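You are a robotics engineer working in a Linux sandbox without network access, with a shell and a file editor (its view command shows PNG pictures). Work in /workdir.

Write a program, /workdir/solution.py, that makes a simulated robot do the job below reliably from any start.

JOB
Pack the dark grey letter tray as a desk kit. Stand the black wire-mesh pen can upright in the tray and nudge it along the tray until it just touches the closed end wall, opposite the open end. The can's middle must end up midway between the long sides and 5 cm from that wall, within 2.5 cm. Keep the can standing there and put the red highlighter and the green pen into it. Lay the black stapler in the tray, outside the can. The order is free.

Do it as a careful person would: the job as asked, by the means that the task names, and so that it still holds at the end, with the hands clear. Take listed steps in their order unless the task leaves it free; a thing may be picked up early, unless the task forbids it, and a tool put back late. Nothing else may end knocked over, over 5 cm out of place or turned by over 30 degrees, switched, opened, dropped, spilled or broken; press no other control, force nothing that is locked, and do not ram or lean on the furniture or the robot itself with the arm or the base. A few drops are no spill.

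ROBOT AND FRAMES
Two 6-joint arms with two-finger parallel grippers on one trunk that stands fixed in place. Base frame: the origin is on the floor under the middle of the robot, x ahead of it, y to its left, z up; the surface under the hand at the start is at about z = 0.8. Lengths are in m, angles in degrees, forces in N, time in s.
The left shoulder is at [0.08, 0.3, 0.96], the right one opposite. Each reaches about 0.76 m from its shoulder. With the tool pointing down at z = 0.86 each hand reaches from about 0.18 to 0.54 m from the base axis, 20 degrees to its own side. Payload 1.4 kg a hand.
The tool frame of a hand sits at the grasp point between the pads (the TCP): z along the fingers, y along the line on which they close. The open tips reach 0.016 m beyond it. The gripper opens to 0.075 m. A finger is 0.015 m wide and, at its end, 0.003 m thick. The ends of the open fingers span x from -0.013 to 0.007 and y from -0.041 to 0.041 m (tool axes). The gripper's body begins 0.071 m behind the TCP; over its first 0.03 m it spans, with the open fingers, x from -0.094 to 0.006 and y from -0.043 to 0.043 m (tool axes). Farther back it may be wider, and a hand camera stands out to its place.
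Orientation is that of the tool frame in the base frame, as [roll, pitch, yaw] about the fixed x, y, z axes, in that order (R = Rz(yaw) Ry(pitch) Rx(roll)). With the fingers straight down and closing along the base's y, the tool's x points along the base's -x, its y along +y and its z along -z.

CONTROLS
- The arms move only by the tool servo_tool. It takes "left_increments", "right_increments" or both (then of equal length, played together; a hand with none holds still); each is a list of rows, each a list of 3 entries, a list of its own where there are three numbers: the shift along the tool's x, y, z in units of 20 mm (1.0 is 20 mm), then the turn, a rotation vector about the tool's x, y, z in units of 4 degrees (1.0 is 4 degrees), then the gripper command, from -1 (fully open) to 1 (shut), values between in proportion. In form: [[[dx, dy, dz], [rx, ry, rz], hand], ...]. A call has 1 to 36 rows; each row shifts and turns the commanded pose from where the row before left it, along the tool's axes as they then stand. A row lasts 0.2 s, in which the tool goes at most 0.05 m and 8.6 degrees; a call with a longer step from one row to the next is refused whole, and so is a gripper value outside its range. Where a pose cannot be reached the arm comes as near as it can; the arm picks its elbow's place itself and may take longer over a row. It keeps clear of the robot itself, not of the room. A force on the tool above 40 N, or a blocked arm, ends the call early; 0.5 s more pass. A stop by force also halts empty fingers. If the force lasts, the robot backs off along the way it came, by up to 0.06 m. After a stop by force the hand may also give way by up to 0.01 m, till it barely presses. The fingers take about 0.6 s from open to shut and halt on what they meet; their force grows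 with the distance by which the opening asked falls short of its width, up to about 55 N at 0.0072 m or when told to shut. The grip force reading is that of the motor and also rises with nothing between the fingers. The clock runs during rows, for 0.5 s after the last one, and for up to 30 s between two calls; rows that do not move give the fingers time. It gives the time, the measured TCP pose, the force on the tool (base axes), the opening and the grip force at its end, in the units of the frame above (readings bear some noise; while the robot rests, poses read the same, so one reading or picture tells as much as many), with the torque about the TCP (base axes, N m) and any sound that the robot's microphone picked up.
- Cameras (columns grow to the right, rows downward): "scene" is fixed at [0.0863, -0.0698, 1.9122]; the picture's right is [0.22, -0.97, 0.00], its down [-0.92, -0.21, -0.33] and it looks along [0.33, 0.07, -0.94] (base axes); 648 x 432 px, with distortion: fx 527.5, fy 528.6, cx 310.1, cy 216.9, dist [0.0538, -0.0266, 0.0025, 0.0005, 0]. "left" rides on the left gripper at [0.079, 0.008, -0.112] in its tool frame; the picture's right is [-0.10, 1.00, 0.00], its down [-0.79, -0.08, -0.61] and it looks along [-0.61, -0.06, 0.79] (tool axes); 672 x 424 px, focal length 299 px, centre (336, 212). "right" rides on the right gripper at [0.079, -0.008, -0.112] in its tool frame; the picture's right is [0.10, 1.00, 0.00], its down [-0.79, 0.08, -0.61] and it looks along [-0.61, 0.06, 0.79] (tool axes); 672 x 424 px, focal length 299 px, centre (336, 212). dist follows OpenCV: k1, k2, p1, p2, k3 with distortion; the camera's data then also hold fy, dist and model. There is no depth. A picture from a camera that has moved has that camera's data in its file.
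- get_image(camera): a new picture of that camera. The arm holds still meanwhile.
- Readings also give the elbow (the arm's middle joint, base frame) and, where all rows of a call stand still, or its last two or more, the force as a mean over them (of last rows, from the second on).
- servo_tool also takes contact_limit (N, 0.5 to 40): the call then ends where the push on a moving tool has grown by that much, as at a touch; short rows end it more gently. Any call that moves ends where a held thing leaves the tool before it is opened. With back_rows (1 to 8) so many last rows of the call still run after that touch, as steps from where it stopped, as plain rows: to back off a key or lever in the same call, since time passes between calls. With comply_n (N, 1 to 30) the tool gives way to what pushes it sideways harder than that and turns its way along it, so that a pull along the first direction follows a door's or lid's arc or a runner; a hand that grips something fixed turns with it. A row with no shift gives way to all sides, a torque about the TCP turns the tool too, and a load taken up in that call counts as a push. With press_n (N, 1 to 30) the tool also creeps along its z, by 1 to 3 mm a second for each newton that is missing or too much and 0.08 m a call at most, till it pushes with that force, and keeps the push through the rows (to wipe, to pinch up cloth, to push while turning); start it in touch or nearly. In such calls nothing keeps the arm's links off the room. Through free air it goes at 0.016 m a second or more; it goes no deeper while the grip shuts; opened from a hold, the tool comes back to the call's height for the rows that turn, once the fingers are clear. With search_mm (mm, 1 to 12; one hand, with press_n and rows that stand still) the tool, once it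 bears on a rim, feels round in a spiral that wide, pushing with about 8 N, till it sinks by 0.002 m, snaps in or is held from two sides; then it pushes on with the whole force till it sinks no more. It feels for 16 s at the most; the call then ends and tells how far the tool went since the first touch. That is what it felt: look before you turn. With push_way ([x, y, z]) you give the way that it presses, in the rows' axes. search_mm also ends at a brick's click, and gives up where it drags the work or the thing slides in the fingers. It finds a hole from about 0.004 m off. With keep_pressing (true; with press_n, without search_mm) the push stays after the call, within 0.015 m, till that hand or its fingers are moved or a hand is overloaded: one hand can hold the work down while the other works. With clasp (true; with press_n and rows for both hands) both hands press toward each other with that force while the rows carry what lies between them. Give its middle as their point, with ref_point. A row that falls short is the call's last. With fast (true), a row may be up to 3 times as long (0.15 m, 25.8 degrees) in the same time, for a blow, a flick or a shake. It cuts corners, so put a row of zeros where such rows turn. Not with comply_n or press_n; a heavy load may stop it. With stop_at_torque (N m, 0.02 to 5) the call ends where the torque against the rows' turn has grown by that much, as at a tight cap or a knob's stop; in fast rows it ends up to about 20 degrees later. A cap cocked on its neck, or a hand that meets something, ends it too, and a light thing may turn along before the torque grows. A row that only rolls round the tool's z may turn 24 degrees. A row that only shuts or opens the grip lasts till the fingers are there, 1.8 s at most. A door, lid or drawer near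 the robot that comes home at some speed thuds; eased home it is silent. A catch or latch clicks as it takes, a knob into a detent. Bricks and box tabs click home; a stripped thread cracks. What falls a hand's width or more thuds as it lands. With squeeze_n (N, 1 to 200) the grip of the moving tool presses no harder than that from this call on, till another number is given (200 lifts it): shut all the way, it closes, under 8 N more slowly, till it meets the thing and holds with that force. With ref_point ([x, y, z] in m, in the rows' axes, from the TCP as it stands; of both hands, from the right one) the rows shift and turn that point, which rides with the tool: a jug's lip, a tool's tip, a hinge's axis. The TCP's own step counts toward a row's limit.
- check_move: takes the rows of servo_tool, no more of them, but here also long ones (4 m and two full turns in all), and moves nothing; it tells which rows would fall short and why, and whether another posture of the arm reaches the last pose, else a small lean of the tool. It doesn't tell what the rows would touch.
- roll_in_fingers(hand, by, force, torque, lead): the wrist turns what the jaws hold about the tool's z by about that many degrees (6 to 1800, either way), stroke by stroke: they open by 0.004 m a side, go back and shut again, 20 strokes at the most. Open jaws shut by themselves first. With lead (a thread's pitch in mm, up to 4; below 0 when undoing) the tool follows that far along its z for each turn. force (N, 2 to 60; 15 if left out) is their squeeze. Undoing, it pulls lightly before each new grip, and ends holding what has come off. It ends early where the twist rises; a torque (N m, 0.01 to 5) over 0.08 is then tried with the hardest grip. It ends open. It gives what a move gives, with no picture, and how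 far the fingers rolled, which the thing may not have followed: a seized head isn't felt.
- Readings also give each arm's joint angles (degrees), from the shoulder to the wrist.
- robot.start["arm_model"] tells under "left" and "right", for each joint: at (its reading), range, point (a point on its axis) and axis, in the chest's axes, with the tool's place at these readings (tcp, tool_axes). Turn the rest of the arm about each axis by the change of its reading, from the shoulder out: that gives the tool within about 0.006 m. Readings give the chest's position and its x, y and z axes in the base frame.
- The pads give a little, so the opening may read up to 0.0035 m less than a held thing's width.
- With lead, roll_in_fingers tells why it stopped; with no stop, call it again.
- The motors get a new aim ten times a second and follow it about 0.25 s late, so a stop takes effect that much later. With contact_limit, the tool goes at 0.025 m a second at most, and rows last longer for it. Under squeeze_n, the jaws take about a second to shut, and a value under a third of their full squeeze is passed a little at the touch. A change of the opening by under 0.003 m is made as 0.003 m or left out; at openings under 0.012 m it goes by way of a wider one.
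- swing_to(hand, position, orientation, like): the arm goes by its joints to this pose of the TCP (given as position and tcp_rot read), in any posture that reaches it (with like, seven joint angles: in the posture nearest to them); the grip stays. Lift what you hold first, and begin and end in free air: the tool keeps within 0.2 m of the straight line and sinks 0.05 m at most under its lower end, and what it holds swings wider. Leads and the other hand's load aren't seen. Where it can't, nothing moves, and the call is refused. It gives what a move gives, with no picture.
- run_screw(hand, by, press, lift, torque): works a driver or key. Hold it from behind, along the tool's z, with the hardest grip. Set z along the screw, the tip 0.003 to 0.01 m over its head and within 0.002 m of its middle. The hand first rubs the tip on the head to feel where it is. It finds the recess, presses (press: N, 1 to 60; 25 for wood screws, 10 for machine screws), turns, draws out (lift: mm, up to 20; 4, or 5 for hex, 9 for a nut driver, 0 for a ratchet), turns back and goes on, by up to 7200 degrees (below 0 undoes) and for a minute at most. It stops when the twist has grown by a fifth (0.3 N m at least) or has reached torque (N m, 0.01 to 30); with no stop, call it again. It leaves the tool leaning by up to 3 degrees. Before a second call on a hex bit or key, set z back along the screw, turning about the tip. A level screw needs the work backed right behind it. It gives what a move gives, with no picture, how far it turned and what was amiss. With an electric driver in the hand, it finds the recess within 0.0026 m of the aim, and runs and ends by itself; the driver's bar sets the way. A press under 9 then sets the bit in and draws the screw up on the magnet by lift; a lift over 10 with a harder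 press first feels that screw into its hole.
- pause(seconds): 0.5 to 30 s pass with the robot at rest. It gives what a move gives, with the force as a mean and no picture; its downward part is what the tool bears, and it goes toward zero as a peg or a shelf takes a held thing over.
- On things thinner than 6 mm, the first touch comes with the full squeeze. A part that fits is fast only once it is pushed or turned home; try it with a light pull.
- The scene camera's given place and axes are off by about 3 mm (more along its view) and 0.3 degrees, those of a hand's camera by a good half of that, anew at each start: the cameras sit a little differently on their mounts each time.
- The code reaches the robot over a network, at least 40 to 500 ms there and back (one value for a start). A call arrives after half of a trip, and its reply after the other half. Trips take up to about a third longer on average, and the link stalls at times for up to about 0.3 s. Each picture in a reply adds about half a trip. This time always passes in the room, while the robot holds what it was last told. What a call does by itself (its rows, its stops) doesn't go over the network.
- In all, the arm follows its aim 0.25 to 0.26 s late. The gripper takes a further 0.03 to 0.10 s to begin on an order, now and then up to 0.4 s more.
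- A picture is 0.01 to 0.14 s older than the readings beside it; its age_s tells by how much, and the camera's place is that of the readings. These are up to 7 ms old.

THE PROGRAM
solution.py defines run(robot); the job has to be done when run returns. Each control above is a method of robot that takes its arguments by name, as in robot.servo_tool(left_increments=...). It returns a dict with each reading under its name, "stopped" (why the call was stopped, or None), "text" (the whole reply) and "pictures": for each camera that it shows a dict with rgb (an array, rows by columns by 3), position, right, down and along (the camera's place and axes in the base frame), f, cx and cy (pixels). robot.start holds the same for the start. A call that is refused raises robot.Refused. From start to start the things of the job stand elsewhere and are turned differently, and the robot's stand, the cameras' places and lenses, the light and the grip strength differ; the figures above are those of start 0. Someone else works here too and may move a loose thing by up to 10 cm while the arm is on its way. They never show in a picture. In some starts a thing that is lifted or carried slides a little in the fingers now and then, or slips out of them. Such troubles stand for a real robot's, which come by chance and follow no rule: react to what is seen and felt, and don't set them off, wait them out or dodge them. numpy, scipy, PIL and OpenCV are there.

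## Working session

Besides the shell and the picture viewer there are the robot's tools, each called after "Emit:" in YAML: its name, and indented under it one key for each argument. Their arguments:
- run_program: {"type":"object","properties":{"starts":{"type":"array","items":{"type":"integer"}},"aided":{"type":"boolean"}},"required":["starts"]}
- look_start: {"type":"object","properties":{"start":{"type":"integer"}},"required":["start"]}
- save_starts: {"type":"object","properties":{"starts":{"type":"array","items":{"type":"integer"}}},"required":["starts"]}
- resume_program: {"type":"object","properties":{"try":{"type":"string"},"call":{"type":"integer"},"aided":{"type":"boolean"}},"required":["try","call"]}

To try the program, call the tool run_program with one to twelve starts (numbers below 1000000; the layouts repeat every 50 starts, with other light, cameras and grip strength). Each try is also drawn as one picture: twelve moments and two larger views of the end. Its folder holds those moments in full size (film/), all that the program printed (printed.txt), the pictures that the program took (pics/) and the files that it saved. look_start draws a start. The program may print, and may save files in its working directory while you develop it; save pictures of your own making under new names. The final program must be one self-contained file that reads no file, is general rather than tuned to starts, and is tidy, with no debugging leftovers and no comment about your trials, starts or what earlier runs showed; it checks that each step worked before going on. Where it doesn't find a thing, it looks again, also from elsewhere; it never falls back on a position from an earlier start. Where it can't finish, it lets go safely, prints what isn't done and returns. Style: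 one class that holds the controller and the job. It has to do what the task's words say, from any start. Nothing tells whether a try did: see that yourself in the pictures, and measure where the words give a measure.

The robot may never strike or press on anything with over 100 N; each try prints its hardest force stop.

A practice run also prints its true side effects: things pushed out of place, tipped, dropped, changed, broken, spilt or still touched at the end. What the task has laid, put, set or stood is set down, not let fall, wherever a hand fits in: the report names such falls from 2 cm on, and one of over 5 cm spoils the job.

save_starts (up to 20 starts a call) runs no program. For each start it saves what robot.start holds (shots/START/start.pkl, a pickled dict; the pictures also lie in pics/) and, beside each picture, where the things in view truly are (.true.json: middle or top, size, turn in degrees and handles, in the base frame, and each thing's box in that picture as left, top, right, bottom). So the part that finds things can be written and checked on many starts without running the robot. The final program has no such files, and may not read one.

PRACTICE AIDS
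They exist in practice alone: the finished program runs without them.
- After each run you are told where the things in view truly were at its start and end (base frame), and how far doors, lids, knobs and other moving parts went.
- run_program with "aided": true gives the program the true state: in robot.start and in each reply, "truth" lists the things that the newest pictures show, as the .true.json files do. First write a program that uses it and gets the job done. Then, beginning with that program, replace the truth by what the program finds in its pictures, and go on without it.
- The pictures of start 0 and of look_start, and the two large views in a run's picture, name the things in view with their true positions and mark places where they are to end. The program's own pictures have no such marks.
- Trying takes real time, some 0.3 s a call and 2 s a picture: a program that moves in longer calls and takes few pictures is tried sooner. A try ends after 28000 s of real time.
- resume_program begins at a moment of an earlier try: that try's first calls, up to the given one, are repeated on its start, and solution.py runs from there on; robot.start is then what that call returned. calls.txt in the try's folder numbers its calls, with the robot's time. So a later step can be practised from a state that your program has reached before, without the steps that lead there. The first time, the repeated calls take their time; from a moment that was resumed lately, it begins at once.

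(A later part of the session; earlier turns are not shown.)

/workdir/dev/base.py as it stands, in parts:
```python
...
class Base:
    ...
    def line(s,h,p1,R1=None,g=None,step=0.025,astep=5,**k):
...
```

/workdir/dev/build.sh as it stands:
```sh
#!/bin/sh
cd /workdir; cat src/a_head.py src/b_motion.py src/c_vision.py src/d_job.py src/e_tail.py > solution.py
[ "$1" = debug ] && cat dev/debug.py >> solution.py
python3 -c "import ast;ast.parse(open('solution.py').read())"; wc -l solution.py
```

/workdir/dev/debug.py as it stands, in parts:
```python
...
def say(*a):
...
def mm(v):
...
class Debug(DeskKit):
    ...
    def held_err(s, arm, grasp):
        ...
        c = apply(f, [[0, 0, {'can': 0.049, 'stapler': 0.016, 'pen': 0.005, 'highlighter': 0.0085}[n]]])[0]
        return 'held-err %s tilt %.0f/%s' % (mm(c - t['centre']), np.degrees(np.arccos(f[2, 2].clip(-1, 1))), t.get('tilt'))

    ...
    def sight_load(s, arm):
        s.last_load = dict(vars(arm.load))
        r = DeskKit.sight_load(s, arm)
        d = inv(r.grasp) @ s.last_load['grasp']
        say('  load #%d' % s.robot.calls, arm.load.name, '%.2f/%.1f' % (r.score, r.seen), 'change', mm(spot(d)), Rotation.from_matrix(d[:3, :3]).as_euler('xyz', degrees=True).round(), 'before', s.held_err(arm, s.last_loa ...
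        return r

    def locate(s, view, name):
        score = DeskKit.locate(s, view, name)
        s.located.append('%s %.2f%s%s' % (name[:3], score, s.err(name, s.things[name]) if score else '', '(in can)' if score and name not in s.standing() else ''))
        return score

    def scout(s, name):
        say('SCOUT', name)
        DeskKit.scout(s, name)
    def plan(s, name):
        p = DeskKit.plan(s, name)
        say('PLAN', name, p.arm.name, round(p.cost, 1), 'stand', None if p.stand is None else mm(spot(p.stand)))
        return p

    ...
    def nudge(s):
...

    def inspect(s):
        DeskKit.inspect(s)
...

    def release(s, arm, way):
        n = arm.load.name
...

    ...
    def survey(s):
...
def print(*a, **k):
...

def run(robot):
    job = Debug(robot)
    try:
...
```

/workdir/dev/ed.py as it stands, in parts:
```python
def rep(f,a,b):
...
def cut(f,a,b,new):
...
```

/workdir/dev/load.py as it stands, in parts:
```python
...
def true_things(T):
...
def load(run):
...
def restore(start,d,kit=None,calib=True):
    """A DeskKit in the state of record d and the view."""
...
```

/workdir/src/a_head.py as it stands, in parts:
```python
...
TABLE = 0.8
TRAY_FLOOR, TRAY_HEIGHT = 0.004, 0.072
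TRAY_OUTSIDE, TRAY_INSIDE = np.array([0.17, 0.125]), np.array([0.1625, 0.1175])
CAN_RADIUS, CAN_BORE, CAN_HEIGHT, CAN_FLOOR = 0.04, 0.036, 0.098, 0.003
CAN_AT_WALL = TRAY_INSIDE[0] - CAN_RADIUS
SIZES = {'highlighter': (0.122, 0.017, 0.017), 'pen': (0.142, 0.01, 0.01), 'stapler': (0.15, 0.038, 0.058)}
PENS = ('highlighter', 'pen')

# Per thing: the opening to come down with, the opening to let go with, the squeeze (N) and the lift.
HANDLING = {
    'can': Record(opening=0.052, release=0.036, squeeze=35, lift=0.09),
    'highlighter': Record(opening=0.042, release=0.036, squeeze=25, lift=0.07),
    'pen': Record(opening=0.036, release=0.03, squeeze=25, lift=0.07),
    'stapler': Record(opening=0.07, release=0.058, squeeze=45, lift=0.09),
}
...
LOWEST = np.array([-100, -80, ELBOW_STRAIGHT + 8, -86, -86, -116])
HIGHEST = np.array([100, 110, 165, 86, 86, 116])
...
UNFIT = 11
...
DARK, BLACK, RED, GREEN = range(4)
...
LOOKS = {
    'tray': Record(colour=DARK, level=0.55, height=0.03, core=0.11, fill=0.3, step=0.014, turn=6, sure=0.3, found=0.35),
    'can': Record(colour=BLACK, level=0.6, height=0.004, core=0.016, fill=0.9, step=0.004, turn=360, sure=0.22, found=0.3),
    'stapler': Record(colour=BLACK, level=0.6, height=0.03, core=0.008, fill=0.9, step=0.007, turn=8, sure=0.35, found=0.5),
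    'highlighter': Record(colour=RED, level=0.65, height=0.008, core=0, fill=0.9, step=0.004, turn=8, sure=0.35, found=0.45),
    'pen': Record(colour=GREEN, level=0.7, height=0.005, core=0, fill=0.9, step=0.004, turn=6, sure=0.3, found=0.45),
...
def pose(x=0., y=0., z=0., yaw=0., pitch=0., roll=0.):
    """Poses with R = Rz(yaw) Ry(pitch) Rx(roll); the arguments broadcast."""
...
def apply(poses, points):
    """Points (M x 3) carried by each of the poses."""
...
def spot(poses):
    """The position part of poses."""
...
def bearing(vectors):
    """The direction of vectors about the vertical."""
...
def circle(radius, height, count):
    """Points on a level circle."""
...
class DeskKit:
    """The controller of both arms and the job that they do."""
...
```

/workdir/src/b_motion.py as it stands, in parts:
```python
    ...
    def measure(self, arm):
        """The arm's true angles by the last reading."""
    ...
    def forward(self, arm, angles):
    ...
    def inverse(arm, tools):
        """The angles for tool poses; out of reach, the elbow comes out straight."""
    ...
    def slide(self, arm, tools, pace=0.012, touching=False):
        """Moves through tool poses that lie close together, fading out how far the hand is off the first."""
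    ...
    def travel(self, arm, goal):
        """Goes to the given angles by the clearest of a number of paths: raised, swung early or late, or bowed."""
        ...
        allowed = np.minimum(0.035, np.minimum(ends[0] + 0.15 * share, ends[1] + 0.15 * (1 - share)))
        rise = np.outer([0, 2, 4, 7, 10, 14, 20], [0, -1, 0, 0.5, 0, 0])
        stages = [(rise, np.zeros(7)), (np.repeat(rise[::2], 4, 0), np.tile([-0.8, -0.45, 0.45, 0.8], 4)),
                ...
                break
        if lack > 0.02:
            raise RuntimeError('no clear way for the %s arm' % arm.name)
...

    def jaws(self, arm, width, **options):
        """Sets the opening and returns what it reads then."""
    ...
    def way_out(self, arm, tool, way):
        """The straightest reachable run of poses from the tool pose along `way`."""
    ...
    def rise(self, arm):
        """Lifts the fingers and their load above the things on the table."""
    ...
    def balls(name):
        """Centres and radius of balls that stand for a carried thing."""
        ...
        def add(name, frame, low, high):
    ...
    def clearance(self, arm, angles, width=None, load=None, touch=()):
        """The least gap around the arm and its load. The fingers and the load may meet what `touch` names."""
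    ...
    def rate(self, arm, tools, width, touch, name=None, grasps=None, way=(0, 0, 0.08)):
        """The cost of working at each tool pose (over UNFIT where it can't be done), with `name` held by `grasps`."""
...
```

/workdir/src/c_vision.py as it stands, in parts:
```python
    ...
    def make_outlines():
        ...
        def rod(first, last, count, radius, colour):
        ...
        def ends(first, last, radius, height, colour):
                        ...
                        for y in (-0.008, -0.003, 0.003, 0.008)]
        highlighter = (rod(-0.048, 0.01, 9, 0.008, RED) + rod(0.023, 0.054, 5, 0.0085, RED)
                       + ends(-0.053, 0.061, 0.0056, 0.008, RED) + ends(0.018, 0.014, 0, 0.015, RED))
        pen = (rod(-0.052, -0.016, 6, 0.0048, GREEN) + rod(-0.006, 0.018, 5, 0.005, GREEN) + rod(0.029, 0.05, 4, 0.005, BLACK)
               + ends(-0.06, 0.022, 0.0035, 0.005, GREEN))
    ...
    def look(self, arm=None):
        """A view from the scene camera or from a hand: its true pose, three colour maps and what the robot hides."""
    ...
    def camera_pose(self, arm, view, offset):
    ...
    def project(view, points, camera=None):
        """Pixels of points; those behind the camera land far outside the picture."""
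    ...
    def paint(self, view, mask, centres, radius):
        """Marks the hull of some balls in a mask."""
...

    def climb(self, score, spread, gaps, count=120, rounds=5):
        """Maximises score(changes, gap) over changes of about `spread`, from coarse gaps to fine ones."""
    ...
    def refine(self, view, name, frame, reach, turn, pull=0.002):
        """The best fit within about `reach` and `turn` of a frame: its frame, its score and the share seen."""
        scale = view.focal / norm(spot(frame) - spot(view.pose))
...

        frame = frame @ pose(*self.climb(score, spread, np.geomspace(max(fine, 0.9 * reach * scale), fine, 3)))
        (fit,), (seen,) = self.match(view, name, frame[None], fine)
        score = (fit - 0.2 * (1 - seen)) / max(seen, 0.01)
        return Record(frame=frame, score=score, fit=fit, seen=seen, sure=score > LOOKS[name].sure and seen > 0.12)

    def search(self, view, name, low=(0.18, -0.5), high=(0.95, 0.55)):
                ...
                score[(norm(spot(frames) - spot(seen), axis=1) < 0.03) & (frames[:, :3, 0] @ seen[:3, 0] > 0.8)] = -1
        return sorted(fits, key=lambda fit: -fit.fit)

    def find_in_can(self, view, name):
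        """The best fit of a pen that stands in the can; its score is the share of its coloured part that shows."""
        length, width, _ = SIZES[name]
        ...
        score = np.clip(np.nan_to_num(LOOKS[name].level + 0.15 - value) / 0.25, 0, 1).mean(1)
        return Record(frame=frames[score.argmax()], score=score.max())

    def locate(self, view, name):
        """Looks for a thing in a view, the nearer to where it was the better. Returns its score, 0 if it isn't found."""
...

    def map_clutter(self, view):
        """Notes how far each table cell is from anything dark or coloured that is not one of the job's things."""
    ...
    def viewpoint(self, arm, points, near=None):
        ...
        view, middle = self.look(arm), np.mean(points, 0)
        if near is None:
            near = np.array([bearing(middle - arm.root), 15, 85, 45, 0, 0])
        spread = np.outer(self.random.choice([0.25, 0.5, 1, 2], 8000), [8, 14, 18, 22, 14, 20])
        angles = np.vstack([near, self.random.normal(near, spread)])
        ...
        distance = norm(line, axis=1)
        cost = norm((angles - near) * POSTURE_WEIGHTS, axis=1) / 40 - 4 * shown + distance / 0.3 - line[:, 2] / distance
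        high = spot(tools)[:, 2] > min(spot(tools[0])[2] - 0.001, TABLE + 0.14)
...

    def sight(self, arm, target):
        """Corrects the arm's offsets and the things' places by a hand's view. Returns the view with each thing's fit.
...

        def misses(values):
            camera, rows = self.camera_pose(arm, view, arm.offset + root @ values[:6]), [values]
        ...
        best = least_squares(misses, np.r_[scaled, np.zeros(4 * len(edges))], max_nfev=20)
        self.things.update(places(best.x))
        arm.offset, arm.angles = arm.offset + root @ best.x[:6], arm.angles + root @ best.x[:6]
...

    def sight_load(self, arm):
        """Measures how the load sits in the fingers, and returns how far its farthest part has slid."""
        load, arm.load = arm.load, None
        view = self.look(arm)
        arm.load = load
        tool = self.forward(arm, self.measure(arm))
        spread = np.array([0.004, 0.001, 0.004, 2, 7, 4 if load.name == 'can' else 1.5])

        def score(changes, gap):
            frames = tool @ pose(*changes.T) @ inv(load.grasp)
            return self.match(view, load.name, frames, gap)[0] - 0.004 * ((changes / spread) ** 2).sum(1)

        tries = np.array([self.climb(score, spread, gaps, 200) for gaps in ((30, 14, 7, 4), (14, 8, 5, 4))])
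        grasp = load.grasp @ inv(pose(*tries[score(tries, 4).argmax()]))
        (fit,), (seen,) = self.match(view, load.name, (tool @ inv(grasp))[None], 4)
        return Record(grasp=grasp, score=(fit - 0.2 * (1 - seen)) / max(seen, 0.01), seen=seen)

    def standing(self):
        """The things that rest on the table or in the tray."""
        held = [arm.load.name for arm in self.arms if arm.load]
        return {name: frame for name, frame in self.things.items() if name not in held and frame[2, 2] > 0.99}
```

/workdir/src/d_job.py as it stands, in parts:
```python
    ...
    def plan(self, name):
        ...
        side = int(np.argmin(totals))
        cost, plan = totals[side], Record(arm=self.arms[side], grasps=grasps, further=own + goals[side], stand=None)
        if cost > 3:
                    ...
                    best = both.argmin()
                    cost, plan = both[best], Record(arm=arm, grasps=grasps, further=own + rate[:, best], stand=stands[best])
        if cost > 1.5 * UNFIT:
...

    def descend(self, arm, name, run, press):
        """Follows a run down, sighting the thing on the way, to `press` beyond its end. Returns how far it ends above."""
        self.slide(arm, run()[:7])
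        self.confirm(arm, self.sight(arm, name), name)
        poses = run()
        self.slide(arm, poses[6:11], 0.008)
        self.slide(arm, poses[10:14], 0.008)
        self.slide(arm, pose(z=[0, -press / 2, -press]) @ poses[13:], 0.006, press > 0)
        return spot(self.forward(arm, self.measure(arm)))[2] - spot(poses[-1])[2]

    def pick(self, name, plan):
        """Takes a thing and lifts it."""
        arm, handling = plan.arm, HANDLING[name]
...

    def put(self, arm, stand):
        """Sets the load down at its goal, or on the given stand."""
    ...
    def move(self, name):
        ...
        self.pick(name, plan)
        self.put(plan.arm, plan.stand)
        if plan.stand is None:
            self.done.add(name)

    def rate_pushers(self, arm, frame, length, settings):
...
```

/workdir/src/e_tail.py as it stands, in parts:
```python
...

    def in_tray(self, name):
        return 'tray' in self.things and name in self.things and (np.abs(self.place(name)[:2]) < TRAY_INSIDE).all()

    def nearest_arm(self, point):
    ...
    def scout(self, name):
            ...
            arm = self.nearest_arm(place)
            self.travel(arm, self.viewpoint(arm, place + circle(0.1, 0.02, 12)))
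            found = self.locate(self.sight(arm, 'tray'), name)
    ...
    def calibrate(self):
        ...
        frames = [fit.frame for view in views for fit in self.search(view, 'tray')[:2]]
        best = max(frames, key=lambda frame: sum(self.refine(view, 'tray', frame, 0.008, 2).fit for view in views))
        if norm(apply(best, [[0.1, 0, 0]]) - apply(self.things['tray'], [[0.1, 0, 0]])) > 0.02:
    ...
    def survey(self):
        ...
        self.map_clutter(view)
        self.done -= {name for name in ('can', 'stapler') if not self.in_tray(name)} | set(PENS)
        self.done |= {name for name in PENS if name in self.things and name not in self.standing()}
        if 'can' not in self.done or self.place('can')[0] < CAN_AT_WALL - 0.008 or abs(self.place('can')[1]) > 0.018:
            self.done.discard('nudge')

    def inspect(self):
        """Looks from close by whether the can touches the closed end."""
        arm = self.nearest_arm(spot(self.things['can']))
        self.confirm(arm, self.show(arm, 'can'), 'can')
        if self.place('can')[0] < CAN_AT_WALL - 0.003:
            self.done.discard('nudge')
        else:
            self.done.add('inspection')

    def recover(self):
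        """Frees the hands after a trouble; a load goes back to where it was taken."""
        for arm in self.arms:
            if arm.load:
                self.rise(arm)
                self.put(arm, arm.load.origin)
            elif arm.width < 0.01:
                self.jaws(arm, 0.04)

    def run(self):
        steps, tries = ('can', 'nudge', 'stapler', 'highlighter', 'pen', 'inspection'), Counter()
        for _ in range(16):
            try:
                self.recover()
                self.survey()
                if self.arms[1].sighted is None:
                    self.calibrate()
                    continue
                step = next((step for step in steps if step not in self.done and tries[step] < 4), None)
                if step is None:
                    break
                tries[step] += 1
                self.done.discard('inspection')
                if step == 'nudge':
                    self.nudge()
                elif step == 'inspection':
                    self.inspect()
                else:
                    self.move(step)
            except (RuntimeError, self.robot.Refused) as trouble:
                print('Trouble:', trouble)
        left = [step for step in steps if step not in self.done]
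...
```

```bash
cd /workdir && grep -A32 'PLAN pen' runs/009_start8/log.txt | tail -34 | cut -c1-200; grep -A8 'load #249' runs/009_start8/log.txt | cut -c1-200
```

```text
SURVEY #228 tra 0.57[-1 -5]+1 | can 0.44[-1 -4] | sta 0.82[-3 -3]+0 | hig 0.46[7 4]-26 | pen 0.70[-0 -3]-1 ['can', 'nudge', 'stapler'] can in tray [123 -4 7] true [124 -3 4]
PLAN pen left 0.1 stand None
    #229 t463 l jaws<pick n2 at [208 509 1037] e[-1 -1 -1] a0.4 F[0 1 1] w0.0361  
    #232 t473 l travel<show<approach<pick n38 at [344 -47 883] e[2 3 -3] a0.7 F[-4 8 -1] w0.0361  
  sight #233 l show<approach<pick [-56  55  46  78   6  39] off [ 2.1  2.9 -4.3  4.8 -1.8 -0.6] jump [9 5 2] *pen 0.74/1.0[-1 -4]-1
    #234 t474 l travel<approach<pick n3 at [337 -84 884] e[-1 -2 -2] a0.3 F[-4 8 -1] w0.0361  
    #236 t476 l descend<pick n4 at [341 -88 862] e[2 -3 4] a1.2 F[0 -2 2] w0.0361  
  sight #237 l descend<pick [-59  59  43  73   2  39] off [ 1.9  2.8 -4.3  5.  -1.7 -0.4] jump [-1 0 1] *pen 0.77/0.7[-1 -4]+0
    #238 t478 l descend<pick n5 at [340 -85 838] e[-1 0 -2] a0.5 F[4 -7 2] w0.0361  
    #239 t480 l descend<pick n3 at [340 -84 823] e[-1 2 -2] a0.8 F[-4 6 0] w0.0361  
    #240 t481 l descend<pick n4 at [341 -85 818] e[-1 1 8] a0.4 F[2 -6 5] w0.0359  
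  MOVED #241 pen [347 -29 805] by [3 1 0] yaw 85.0 87.0 tilt 22
    #241 t483 l jaws<pick n2 at [346 -87 818] e[4 -1 8] a1.3 F[3 -6 5] w0.0118  
    #242 t485 l withdraw<pick n7 at [339 -79 881] e[0 4 1] a0.6 F[7 -10 1] w0.0118 held-err [0 -6 5] tilt 3/22 
  load #243 pen 0.86/0.6 change [0 -1 2] [ 1. -0. -2.] before held-err [0 -6 5] tilt 3/22 after held-err [-3 -6 2] tilt 2/22
    #245 t492 l travel<show<approach<put n28 at [675 139 1009] e[1 -2 -4] a0.5 F[1 -1 0] w0.0118 held-err [-6 9 8] tilt 65/43 
  sight #246 l show<approach<put [-29  53  48  19  43  57] off [ 1.5  3.5 -5.4  5.5 -3.8 -0.6] jump [2 -11 -4] tra 0.81/0.3[-1 -4]+1 *can 0.64/1.0[-2 -3] hig 0.05/0.9[7 4]-26
    #247 t498 l travel<approach<put n23 at [767 187 1047] e[1 0 6] a0.9 F[-14 3 -3] w0.0118 held-err [-0 4 3] tilt 78/83 
  load #249 pen 0.78/0.6 change [0 -1 2] [ 0.  1. -2.] before held-err [-0 4 3] tilt 78/83 after held-err [0 2 3] tilt 77/83
    #250 t501 l descend<put n7 at [755 176 991] e[-1 0 -6] a0.7 F[5 -1 0] w0.0118 held-err [-1 -1 5] tilt 74/80 
  sight #251 l descend<put [-12  51  59  -7  11 -15] off [ 1.5  3.5 -5.4  5.5 -3.8 -0.6] jump [0 0 0] 
    #252 t503 l descend<put n5 at [749 168 972] e[0 -1 3] a0.4 F[8 -2 0] w0.0118 held-err [-1 -3 4] tilt 75/80 
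  MOVED #253 highlighter [709 148 865] by [2 6 0] yaw 173.0 -171.0 tilt 116
    #253 t505 l descend<put n5 at [742 164 944] e[-0 1 -3] a0.4 F[6 -1 -0] w0.0118 held-err [0 -3 4] tilt 74/79 
    #254 t506 l descend<put n4 at [739 160 933] e[1 -1 2] a0.4 F[0 0 2] w0.0118 held-err [-0 -4 2] tilt 74/80 
  release pen [735 151 878] yaw -140.0 tilt 80 foot 0.81
  MOVED #255 pen [735 151 878] by [-9 -4 -12] yaw -140.0 -140.0 tilt 70
    #255 t507 l jaws<release<release<put n2 at [739 159 932] e[1 -1 1] a0.4 F[-3 1 2] w0.0298  
    #256 t510 l withdraw<release<release<put n11 at [767 185 1040] e[1 -1 2] a0.2 F[2 -0 0] w0.0298  
  released pen [726 147 866] yaw -140.0 tilt 70 foot 0.803
SURVEY #256  ['can', 'nudge', 'pen', 'stapler'] can in tray [123 -3 7] true [124 -3 4]
PRINT Trouble: no clear way for the left arm
    #257 t518 l travel<park<survey<survey n32 at [206 509 1037] e[-1 -1 -1] a0.2 F[2 1 2] w0.0298  
SURVEY #258 tra 0.58[-0 -5]+1 | can 0.35[-1 -4] | sta 0.83[-2 -3]+1 | hig 1.00[23 -20]-106(in can) | pen 0.47[-1 15]+16 ['can', 'highlighter', 'nudge', 'stapler'] can in tray [123 -3 7] true [124 -3 4
  load #249 pen 0.78/0.6 change [0 -1 2] [ 0.  1. -2.] before held-err [-0 4 3] tilt 78/83 after held-err [0 2 3] tilt 77/83
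    #250 t501 l descend<put n7 at [755 176 991] e[-1 0 -6] a0.7 F[5 -1 0] w0.0118 held-err [-1 -1 5] tilt 74/80 
  sight #251 l descend<put [-12  51  59  -7  11 -15] off [ 1.5  3.5 -5.4  5.5 -3.8 -0.6] jump [0 0 0] 
    #252 t503 l descend<put n5 at [749 168 972] e[0 -1 3] a0.4 F[8 -2 0] w0.0118 held-err [-1 -3 4] tilt 75/80 
  MOVED #253 highlighter [709 148 865] by [2 6 0] yaw 173.0 -171.0 tilt 116
    #253 t505 l descend<put n5 at [742 164 944] e[-0 1 -3] a0.4 F[6 -1 -0] w0.0118 held-err [0 -3 4] tilt 74/79 
    #254 t506 l descend<put n4 at [739 160 933] e[1 -1 2] a0.4 F[0 0 2] w0.0118 held-err [-0 -4 2] tilt 74/80 
  release pen [735 151 878] yaw -140.0 tilt 80 foot 0.81
  MOVED #255 pen [735 151 878] by [-9 -4 -12] yaw -140.0 -140.0 tilt 70
```

View /workdir/runs/009_start8/film.png

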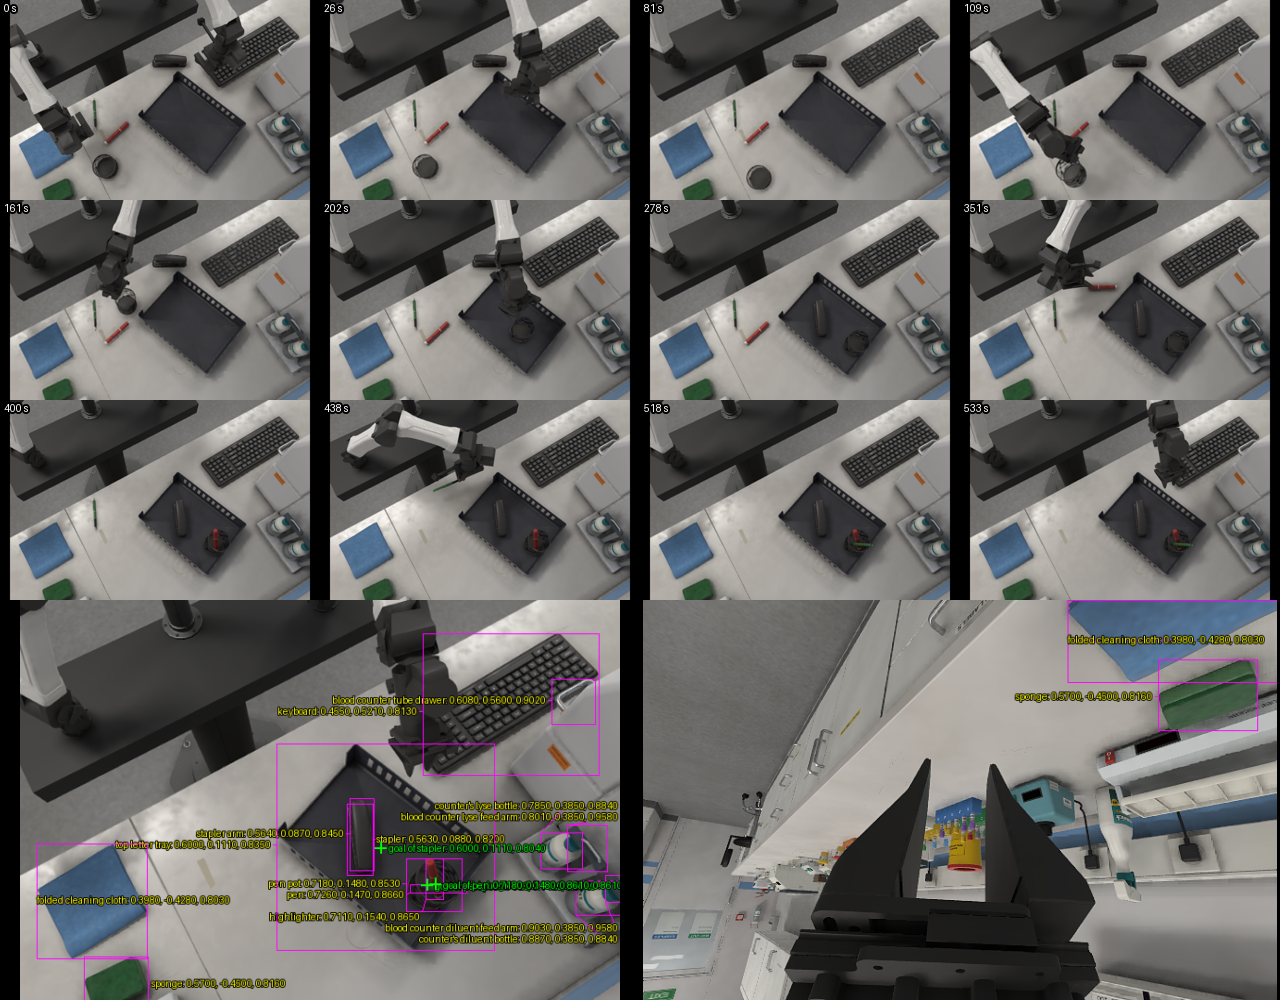

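```bash
cd /workdir && cat > dev/p2.py <<'E'
import sys;sys.path.insert(0,'dev')
from ed import *
rep(V,'''(rod(-0.048, 0.01, 9, 0.008, RED) + rod(0.023, 0.054, 5, 0.0085, RED)
                       + ends(-0.053, 0.061, 0.0056, 0.008, RED) + ends(0.018, 0.014, 0, 0.015, RED))''','''(rod(-0.046, 0.01, 9, 0.0078, RED) + rod(0.023, 0.054, 5, 0.0083, RED)
                       + ends(-0.054, 0.06, 0.0056, 0.008, RED) + ends(0.018, 0.0145, 0, 0.015, RED))''')
rep(V,"rod(-0.052, -0.016, 6, 0.0048, GREEN) + rod(-0.006, 0.018, 5, 0.005, GREEN)","rod(-0.052, -0.019, 6, 0.0045, GREEN) + rod(-0.006, 0.018, 5, 0.0048, GREEN)")
rep(H,"step=0.007, turn=8, sure=0.35, found=0.5)","step=0.007, turn=8, sure=0.26, found=0.5)")
# travel
cut(M,"        rise = np.outer([0, 2, 4","        if lack > 0.02:",'''        shapes = np.outer([0, 2, 4, 7, 10, 14, 20], [0, -1, 0, 0.5, 0, 0, 0])
        options = []
        for spread in (0.5, 1, 1, 0.6, 0.4, 0.3, 0):
            bows, delays = shapes[:, :6], shapes[:, 6].clip(-0.9, 0.9)
            warp = np.multiply.outer(np.outer(delays, np.minimum(share, 1 - share)), [-1, 1, 1, 1, 1, 1])
            bow = np.minimum(1, 1.5 * np.sin(np.pi * share))[:, None] * bows[:, None]
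            paths = arm.angles + (share[:, None] + warp) * span + bow
            paths[:, :-1] = np.clip(paths[:, :-1], LOWEST + arm.offset, HIGHEST + arm.offset)
            lack = (allowed - self.clearance(arm, paths.reshape(-1, 6)).reshape(len(shapes), -1)).max(1)
            options += zip(np.maximum(lack, 0) / 0.001 + norm(bows, axis=1) / 5 + np.abs(delays), lack, paths, shapes)
            _, lack, path, shape = min(options, key=lambda option: option[0])
            if lack < 0.004:
                break
            shapes = self.random.normal(shape, spread * np.array([8, 10, 14, 12, 6, 0, 0.7]), (50, 7))
''')
# in-hand
cut(V,"    def sight_load(","    def standing(",'''    def sight_load(self, arm):
        """Measures how the load sits in the fingers. Returns how far it has moved in them; raises if it isn't there."""
        load, arm.load = arm.load, None
        view = self.look(arm)
        arm.load = load
        tool = self.forward(arm, self.measure(arm))
        spread = np.array([0.004, 0.001, 0.003, 2, 7, 4 if load.name == 'can' else 1.5])

        def frames(scaled):
            return tool @ pose(*(scaled * spread).T) @ inv(load.grasp)

        def score(scaled, gap):
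            return self.match(view, load.name, frames(scaled), gap)[0] - 0.004 * (scaled ** 2).sum(1)

        tries = np.array([self.climb(score, np.ones(6), gaps, 200) for gaps in ((30, 14, 7, 4), (14, 8, 5, 4))])
        scaled = tries[score(tries, 4).argmax()]
        if not self.judge(view, load.name, frames(scaled), 4).sure:
            raise RuntimeError('the %s is not seen in the fingers' % load.name)
        edges = self.find_edges(view, load.name, frames(scaled))
        scaled = least_squares(lambda values: np.r_[values, 5 * self.misses(view, edges, frames(values))], scaled).x
        points = self.balls(load.name)[0]
        moved = norm(apply(frames(scaled), points) - apply(frames(np.zeros(6)), points), axis=1).max()
        load.grasp = inv(frames(scaled)) @ tool
        return moved

''')
rep(V,'''        frame = frame @ pose(*self.climb(score, spread, np.geomspace(max(fine, 0.9 * reach * scale), fine, 3)))
        (fit,), (seen,) = self.match(view, name, frame[None], fine)
        score = (fit - 0.2 * (1 - seen)) / max(seen, 0.01)
        return Record(frame=frame, score=score, fit=fit, seen=seen, sure=score > LOOKS[name].sure and seen > 0.12)
''','''        best = self.climb(score, spread, np.geomspace(max(fine, 0.9 * reach * scale), fine, 3))
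        return self.judge(view, name, frame @ pose(*best), fine)
''')
rep(V,'''    def climb(''','''    def judge(self, view, name, frame, gap):
        """A fit: its frame, how well all of the outline and the part in view fit, and whether that will do."""
        (whole,), (seen,) = self.match(view, name, frame[None], gap)
        score = (whole - 0.2 * (1 - seen)) / max(seen, 0.01)
        return Record(frame=frame, whole=whole, score=score, seen=seen, sure=score > LOOKS[name].sure and seen > 0.12)

    def climb(''')
rep(V,'''"""The best fit within about `reach` and `turn` of a frame: its frame, its score and the share seen."""''','''"""The best fit within about `reach` and `turn` of a frame."""''')
rep(V,"key=lambda fit: -fit.fit)","key=lambda fit: -fit.whole)")
rep(T,"0.008, 2).fit for view","0.008, 2).whole for view")
rep(V,'''    def sight(self''','''    def misses(self, view, edges, frame, camera=None):
        """How far a thing at a frame misses the edges found, with far misses counting less."""
        points, normal, found = edges
        miss = (self.project(view, apply(frame, points), camera) * normal).sum(1) - found
        return miss / (1 + (miss / 2) ** 2) ** 0.35 / 2.5

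    def sight(self''')
cut(V,"        def misses(values):","        self.things.update(places",'''        def errors(values):
            camera = self.camera_pose(arm, view, arm.offset + root @ values[:6])
            return np.concatenate([values] + [self.misses(view, edges[name], frame, camera)
                                              for name, frame in places(values).items()])

        best = least_squares(errors, np.r_[scaled, np.zeros(4 * len(edges))], max_nfev=20)
''')
cut(V,"    def locate(","    def map_clutter(",'''    def find_resting(self, view, name):
        """The best fit of a thing on the table or in the tray, the nearer to where it was the better, or None."""
        known = self.things.get(name)
        middle, reach = (np.array([0.48, 0, TABLE]), 0.35) if known is None else (spot(known), 0.12)
        options = []
        for fit in self.search(view, name):
            worth = min(fit.score, fit.whole + 0.15) - 1.5 * max(norm((spot(fit.frame) - middle)[:2]) - reach, 0)
            turned = name == 'tray' and known is not None and fit.frame[:3, 0] @ known[:3, 0] < 0.5
            if worth > LOOKS[name].found and not turned:
                options.append((worth, fit))
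        if name in self.standing():
            fit = self.refine(view, name, known, 0.006, 3)
            if fit.score > 0.8 * LOOKS[name].found and fit.seen > 0.3:
                options.append((min(fit.score, fit.whole + 0.15) + 0.05, fit))
        if not options:
            return None
        frame = max(options, key=lambda option: option[0])[1].frame
        height = TABLE + TRAY_FLOOR * (name != 'tray' and self.in_tray(frame))
        return self.refine(view, name, pose(z=height - spot(frame)[2]) @ frame, 0.002, 1)

    def locate(self, view, name):
        """Looks for a thing in a view and notes its place. Returns its score, 0 if it isn't found."""
        if name in PENS and self.done and 'can' in self.things:
            around = Record(**{**vars(view), 'blurred': {}, 'hidden': view.hidden.copy()})
            hull = np.vstack([circle(CAN_RADIUS, 0, 12), circle(0.06, 0.135, 12)])
            self.paint(around, around.hidden, apply(self.things['can'], hull), 0.004)
            fit = self.find_resting(around, name) or self.find_in_can(view, name)
            if not fit and name in self.done:
                return 0.01
        else:
            fit = self.find_resting(view, name)
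        if not fit:
            return 0
        self.things[name] = fit.frame
        return fit.score

''')
rep(V,'''        return Record(frame=frames[score.argmax()], score=score.max())
''','''        return Record(frame=frames[score.argmax()], score=score.max()) if score.max() > 0.3 else None
''')
rep(V,'''"""The best fit of a pen that stands in the can; its score is the share of its coloured part that shows."""''','''"""The fit of a pen that stands in the can, scored by the share of its coloured part that shows, or None."""''')
rep(V,'''        if near is None:
            near = np.array([bearing(middle - arm.root), 15, 85, 45, 0, 0])
''','''        leash = 40
        if near is None:
            near, leash = np.array([bearing(middle - arm.root), 25, 70, 45, 0, 0]), 150
''')
rep(V,"axis=1) / 40 - 4 * shown + distance / 0.3 - line[:, 2] / distance","axis=1) / leash - 4 * shown + distance / 0.3 - line[:, 2] / distance")
# job
cut(J,"    def descend(","    def pick(",'''    def descend(self, arm, name, run, press):
        """Follows a run down, sighting the thing on the way, to `press` beyond its end. Returns how far it ends above."""
        self.slide(arm, run()[:7])
        if name:
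            self.confirm(arm, self.sight(arm, name), name)
        poses = run()
        self.slide(arm, poses[6:11], 0.008)
        self.slide(arm, poses[10:14], 0.008)
        self.slide(arm, pose(z=[0, -press / 2, -press]) @ poses[13:], 0.006, press > 0)
        return spot(self.forward(arm, self.measure(arm)))[2] - spot(poses[-1])[2]

''')
cut(J,"    def put(","    def release(",'''    def choose_place(self, arm, stands):
        """The tool pose that sets the load down at its goal, or on the best of the stands, and the way out from it."""
        name, grasp = arm.load.name, arm.load.grasp[None]
        if stands is None:
            cost, tools, ways = self.rate_goals(arm, name, grasp, 1500)
        else:
            cost, tools = self.rate_stands(arm, name, stands, grasp, HANDLING[name].release, True)
            ways = np.broadcast_to([0, 0, HANDLING[name].lift], cost.shape + (3,))
        if cost.min(initial=np.inf) > UNFIT:
            raise RuntimeError('found no way to set the %s down' % name)
        best = np.argmin(cost[0] + norm(self.inverse(arm, tools[0]) - arm.angles, axis=1) / 200)
        return tools[0, best], ways[0, best]

    def put(self, arm, stands):
        """Sets the load down at its goal, or on one of the stands, choosing anew if it has slid in the fingers."""
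        anchor = 'can' if stands is None and arm.load.name in PENS else 'tray'
        for _ in range(3):
            tool, way = self.choose_place(arm, stands)
            run = self.approach(arm, anchor, tool, way)
            if self.sight_load(arm) < 0.008:
                break
        self.descend(arm, anchor, run, 0.004 if anchor == 'can' else 0.006)
        self.release(arm, way)

    def set_aside(self, arm):
        """Puts the load back where it was taken, or on bare table, without relying on the hand camera."""
        self.rise(arm)
        view = self.look()
        for name in self.standing():
            self.locate(view, name)
        tool, way = self.choose_place(arm, np.concatenate([[arm.load.origin], self.free_stands(arm.load.name, 100)]))
        run = self.way_out(arm, tool, way)[::-1]
        self.travel(arm, self.inverse(arm, run[0]))
        self.descend(arm, None, lambda: run, 0.01)
        self.release(arm, way)

''')
rep(J,"further=own + goals[side], stand=None)","further=own + goals[side], stands=None)")
rep(J,"further=own + rate[:, best], stand=stands[best])","further=own + rate[:, best], stands=stands[[best]])")
rep(J,'''        self.put(plan.arm, plan.stand)
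        if plan.stand is None:
            self.done.add(name)
''','''        self.put(plan.arm, plan.stands)
        if plan.stands is None and name not in PENS:
            self.done.add(name)
''')
rep(T,'''    def in_tray(self, name):
        return 'tray' in self.things and name in self.things and (np.abs(self.place(name)[:2]) < TRAY_INSIDE).all()
''','''    def in_tray(self, frame):
        return 'tray' in self.things and (np.abs(spot(inv(self.things['tray']) @ frame)[:2]) < TRAY_INSIDE).all()
''')
rep(T,"place + circle(0.1, 0.02, 12)","place + np.vstack([circle(0.08, 0, 12), circle(0.04, 0.1, 6)])")
rep(T,'''        self.done -= {name for name in ('can', 'stapler') if not self.in_tray(name)} | set(PENS)
        self.done |= {name for name in PENS if name in self.things and name not in self.standing()}
''','''        self.done -= {name for name in LOOKS if name in PENS or name not in self.things or not self.in_tray(self.things[name])}
        self.done |= {name for name in PENS if name in self.things and name not in self.standing()}
''')
cut(T,"    def inspect(","def run(robot)",'''    def inspect(self):
        """Looks from close by whether the can touches the closed end."""
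        arm = self.nearest_arm(spot(self.things['can']))
        self.confirm(arm, self.show(arm, 'can'), 'can')
        if self.place('can')[0] < CAN_AT_WALL - 0.003:
            self.done.discard('nudge')
        else:
            self.done.add('inspection')

    def recover(self):
        """Frees the hands after a trouble."""
        for arm in self.arms:
            if arm.load:
                self.set_aside(arm)
            elif arm.width == 0:
                self.jaws(arm, 0.045)

    def next_step(self, tries):
        """The first step that is still open and can be tried, or None."""
        for step in STEPS:
            ready = (step in self.things or step not in LOOKS) and (step in ('can', 'stapler') or 'can' in self.done)
            if ready and step not in self.done and tries[step] < 6:
                return step
        return None

    def run(self):
        tries = Counter()
        for _ in range(24):
            try:
                self.recover()
                self.survey()
                if not tries['calibration']:
                    tries['calibration'] += 1
                    self.calibrate()
                    continue
                step = self.next_step(tries)
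                if step is None:
                    break
                tries[step] += 1
                self.done.discard('inspection')
                if step == 'nudge':
                    self.nudge()
                elif step == 'inspection':
                    self.inspect()
                else:
                    self.move(step)
            except (RuntimeError, self.robot.Refused) as trouble:
                print('Trouble:', trouble)
        left = [step for step in STEPS if step not in self.done]
        print('Not done: ' + ', '.join(left) if left else 'The desk kit is packed.')


''')
rep(H,"PENS = ('highlighter', 'pen')\n","PENS = ('highlighter', 'pen')\nSTEPS = ('can', 'nudge', 'stapler', 'highlighter', 'pen', 'inspection')\n")
D='dev/debug.py'
cut(D,"        r = DeskKit.sight_load(s, arm)","    def locate(",'''        try:
            r = DeskKit.sight_load(s, arm)
        finally:
            d = inv(arm.load.grasp) @ s.last_load['grasp']
            say('  load #%d' % s.robot.calls, arm.load.name, '%.2f/%.1f' % (s.judged.score, s.judged.seen), 'change', mm(spot(d)), Rotation.from_matrix(d[:3, :3]).as_euler('xyz', degrees=True).round(), 'before', s.held_err(arm, s.last_load['grasp']), 'after', s.held_err(arm, arm.load.grasp))
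        return r

    def judge(s, *a):
        s.judged = DeskKit.judge(s, *a)
        return s.judged

''')
rep(D,"None if p.stand is None else mm(spot(p.stand))","None if p.stands is None else mm(spot(p.stands[0]))")
rep(D,'''        return 'held-err %s tilt %.0f/%s' % (mm(c - t['centre']), np.degrees(np.arccos(f[2, 2].clip(-1, 1))), t.get('tilt'))''',
'''        if n in PENS:
            return 'held-err %s slope %.0f/%.0f' % (mm(c - t['centre']), np.degrees(np.arcsin(abs(f[2, 0]))), np.degrees(np.arcsin(np.clip((t['foot_top_z'][1] - t['foot_top_z'][0] - 0.6 * SIZES[n][1]) / SIZES[n][0], 0, 1))))
        return 'held-err %s tilt %.0f/%s' % (mm(c - t['centre']), np.degrees(np.arccos(f[2, 2].clip(-1, 1))), t.get('tilt'))''')
E
python3 dev/p2.py && dev/build.sh debug; cat > dev/s11.py <<'E'
from load import *
for f in sorted(sum([glob.glob(f'runs/{a}/data.pkl') for a in sys.argv[1:]],[])):
    run=f.split('/')[1];data,start=load(run);s=None;o={True:[],False:[]};print(run)
    for d in data:
        if d['tag']=='sight_load':
            s,arm,v=restore(start,d,s);arm.load=Record(**d['held']);g=arm.load.grasp
            s.look=lambda a:v
            try: m=s.sight_load(arm)
            except RuntimeError as e: m=-1
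            del s.look;x=g@inv(arm.load.grasp)
            x=inv(arm.load.grasp)@g
            print('  ',d['call'],arm.load.name,'%.0f'%(m*1e3),(spot(x)*1e3).round(),Rotation.from_matrix(x[:3,:3]).as_euler('xyz',degrees=True).round())
        elif 'can' in d['done'] and (d['tag']=='survey' or 'scout' in d['where'] or 'inspect' in d['where']):
            s,arm,v=restore(start,d,s);T=true_things(d['truth'])
            for n in PENS:
                inside=norm((spot(T[n])-spot(T['can']))[:2])<0.04
                r=s.find_in_can(v,n);o[bool(inside)].append('%s%s%.2f'%(d['cam'][0],n[0].upper(),r.score if r else 0))
    print('  in',*o[True]);print('  out',*o[False])
E
export OMP_NUM_THREADS=1 OPENBLAS_NUM_THREADS=1; sed -i 's/if score.max() > 0.3 else None/if score.max() > 0.0 else None/' src/c_vision.py; python3 dev/s11.py '009*';  sed -i 's/if score.max() > 0.0 else None/if score.max() > 0.3 else None/' src/c_vision.py
```

```text
1416 solution.py
009_start1
   35 can 9 [-4.  2. -6.] [-4. -2. -2.]
   41 can 9 [-8.  1. -0.] [ 6. -2.  5.]
   84 stapler 5 [-0. -1.  2.] [1. 3. 2.]
   90 stapler 11 [-4. -2. -3.] [ 4. -3.  2.]
   113 highlighter 3 [ 1. -0. -3.] [-0. -1.  1.]
   119 highlighter 3 [-1.  0. -3.] [-0. -2.  1.]
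   143 pen 6 [-2. -1.  5.] [0. 1. 1.]
   149 pen 6 [-1. -1.  5.] [0. 0. 0.]
  in sH1.00 sH1.00 sP1.00 lH0.93 lP0.68 sH1.00 sP1.00
  out sH0.00 sP0.00 sH0.00 sP0.00 sH0.00 sP0.00 sP0.00
009_start21
   36 can 13 [-3. -1.  2.] [-5. -3. -0.]
   42 can 12 [-3. -1.  3.] [-3. -3. -0.]
   135 highlighter 11 [-6. -0.  5.] [ 0. -2.  0.]
   142 highlighter 12 [-4. -0.  5.] [ 0. -3.  0.]
   165 pen 13 [-4. -1.  6.] [ 0. -3.  1.]
   171 pen 9 [-6. -1.  5.] [ 0. -1.  0.]
  in sH1.00 sH1.00 sP0.00 lH0.63 lP0.75 sH1.00 sP0.01 lH0.72 lP0.80 sH1.00 sP0.00 lH0.82 lP0.80 sH1.00 sP0.00 lH0.58 lP0.78 lH0.84 lP0.79 sH1.00 sP0.02 lH0.82 lP0.84
  out sH0.00 sP0.00 sH0.00 sP0.00 sH0.00 sP0.00 sH0.00 sP0.00 sH0.00 sP0.00 sH0.00 sP0.00 sP0.00
009_start3
   37 can 23 [-5. -3.  5.] [ -3. -11.  -2.]
   43 can 22 [-4. -6.  2.] [ -1. -11.  -2.]
   85 stapler 21 [2. 1. 5.] [-0. 14. -3.]
   91 stapler 13 [4. 1. 2.] [-2.  7. -3.]
   114 highlighter 8 [ 2. -2.  4.] [ 1. -2. -0.]
   120 highlighter 11 [ 3. -2.  6.] [ 1. -3.  0.]
   144 pen 8 [-4. -2.  0.] [ 1. -3.  0.]
   150 pen 8 [-6. -3.  1.] [ 1. -1. -0.]
  in sH1.00 sH1.00 sP1.00 sH1.00 sP1.00 sH1.00 sP1.00 sH1.00 sP1.00 sH1.00 sP1.00 sH1.00 sP1.00 sH1.00 sP1.00 lH0.93 lP0.76 sH1.00 sP1.00
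  out sH0.00 sP0.00 sH0.00 sP0.00 sH0.00 sP0.00 sP0.00
009_start8
   42 can 11 [ 8. -0.  4.] [3. 1. 2.]
   48 can 13 [ 7. -1.  7.] [ 1. -3.  4.]
   71 can 8 [1. 3. 5.] [ 0. -2.  0.]
   77 can 9 [ 3. -0.  3.] [ 0. -4. -0.]
   119 stapler 10 [ 5. -1. -6.] [-3. -3.  0.]
   125 stapler 21 [5. 1. 5.] [-3. 12. -0.]
   148 highlighter 7 [-2. -0.  2.] [-0.  6. -0.]
   154 highlighter 12 [-0. -1.  5.] [ 0.  7. -0.]
   179 highlighter 6 [-3.  0.  3.] [-0. -1.  0.]
   186 highlighter 17 [-2.  1.  3.] [-0. -7. -0.]
   211 pen 9 [-3. -0.  4.] [ 0.  6. -0.]
   217 pen 9 [-1.  0.  4.] [ 0.  6. -0.]
   243 pen 7 [-1. -1. -1.] [ 0. -2. -2.]
   249 pen 11 [ 2. -1.  0.] [ 0. -5. -2.]
  in sH1.00 sH1.00 sH1.00 sH1.00 sH1.00 sP1.00 sH1.00 sP1.00 sH1.00 sP1.00 lH0.79 lP0.58
  out sH0.00 sP0.00 sH0.00 sP0.00 sH0.00 sP0.00 sH0.00 sP0.00 sP0.00 sP0.00 sP0.00 sP0.00
```

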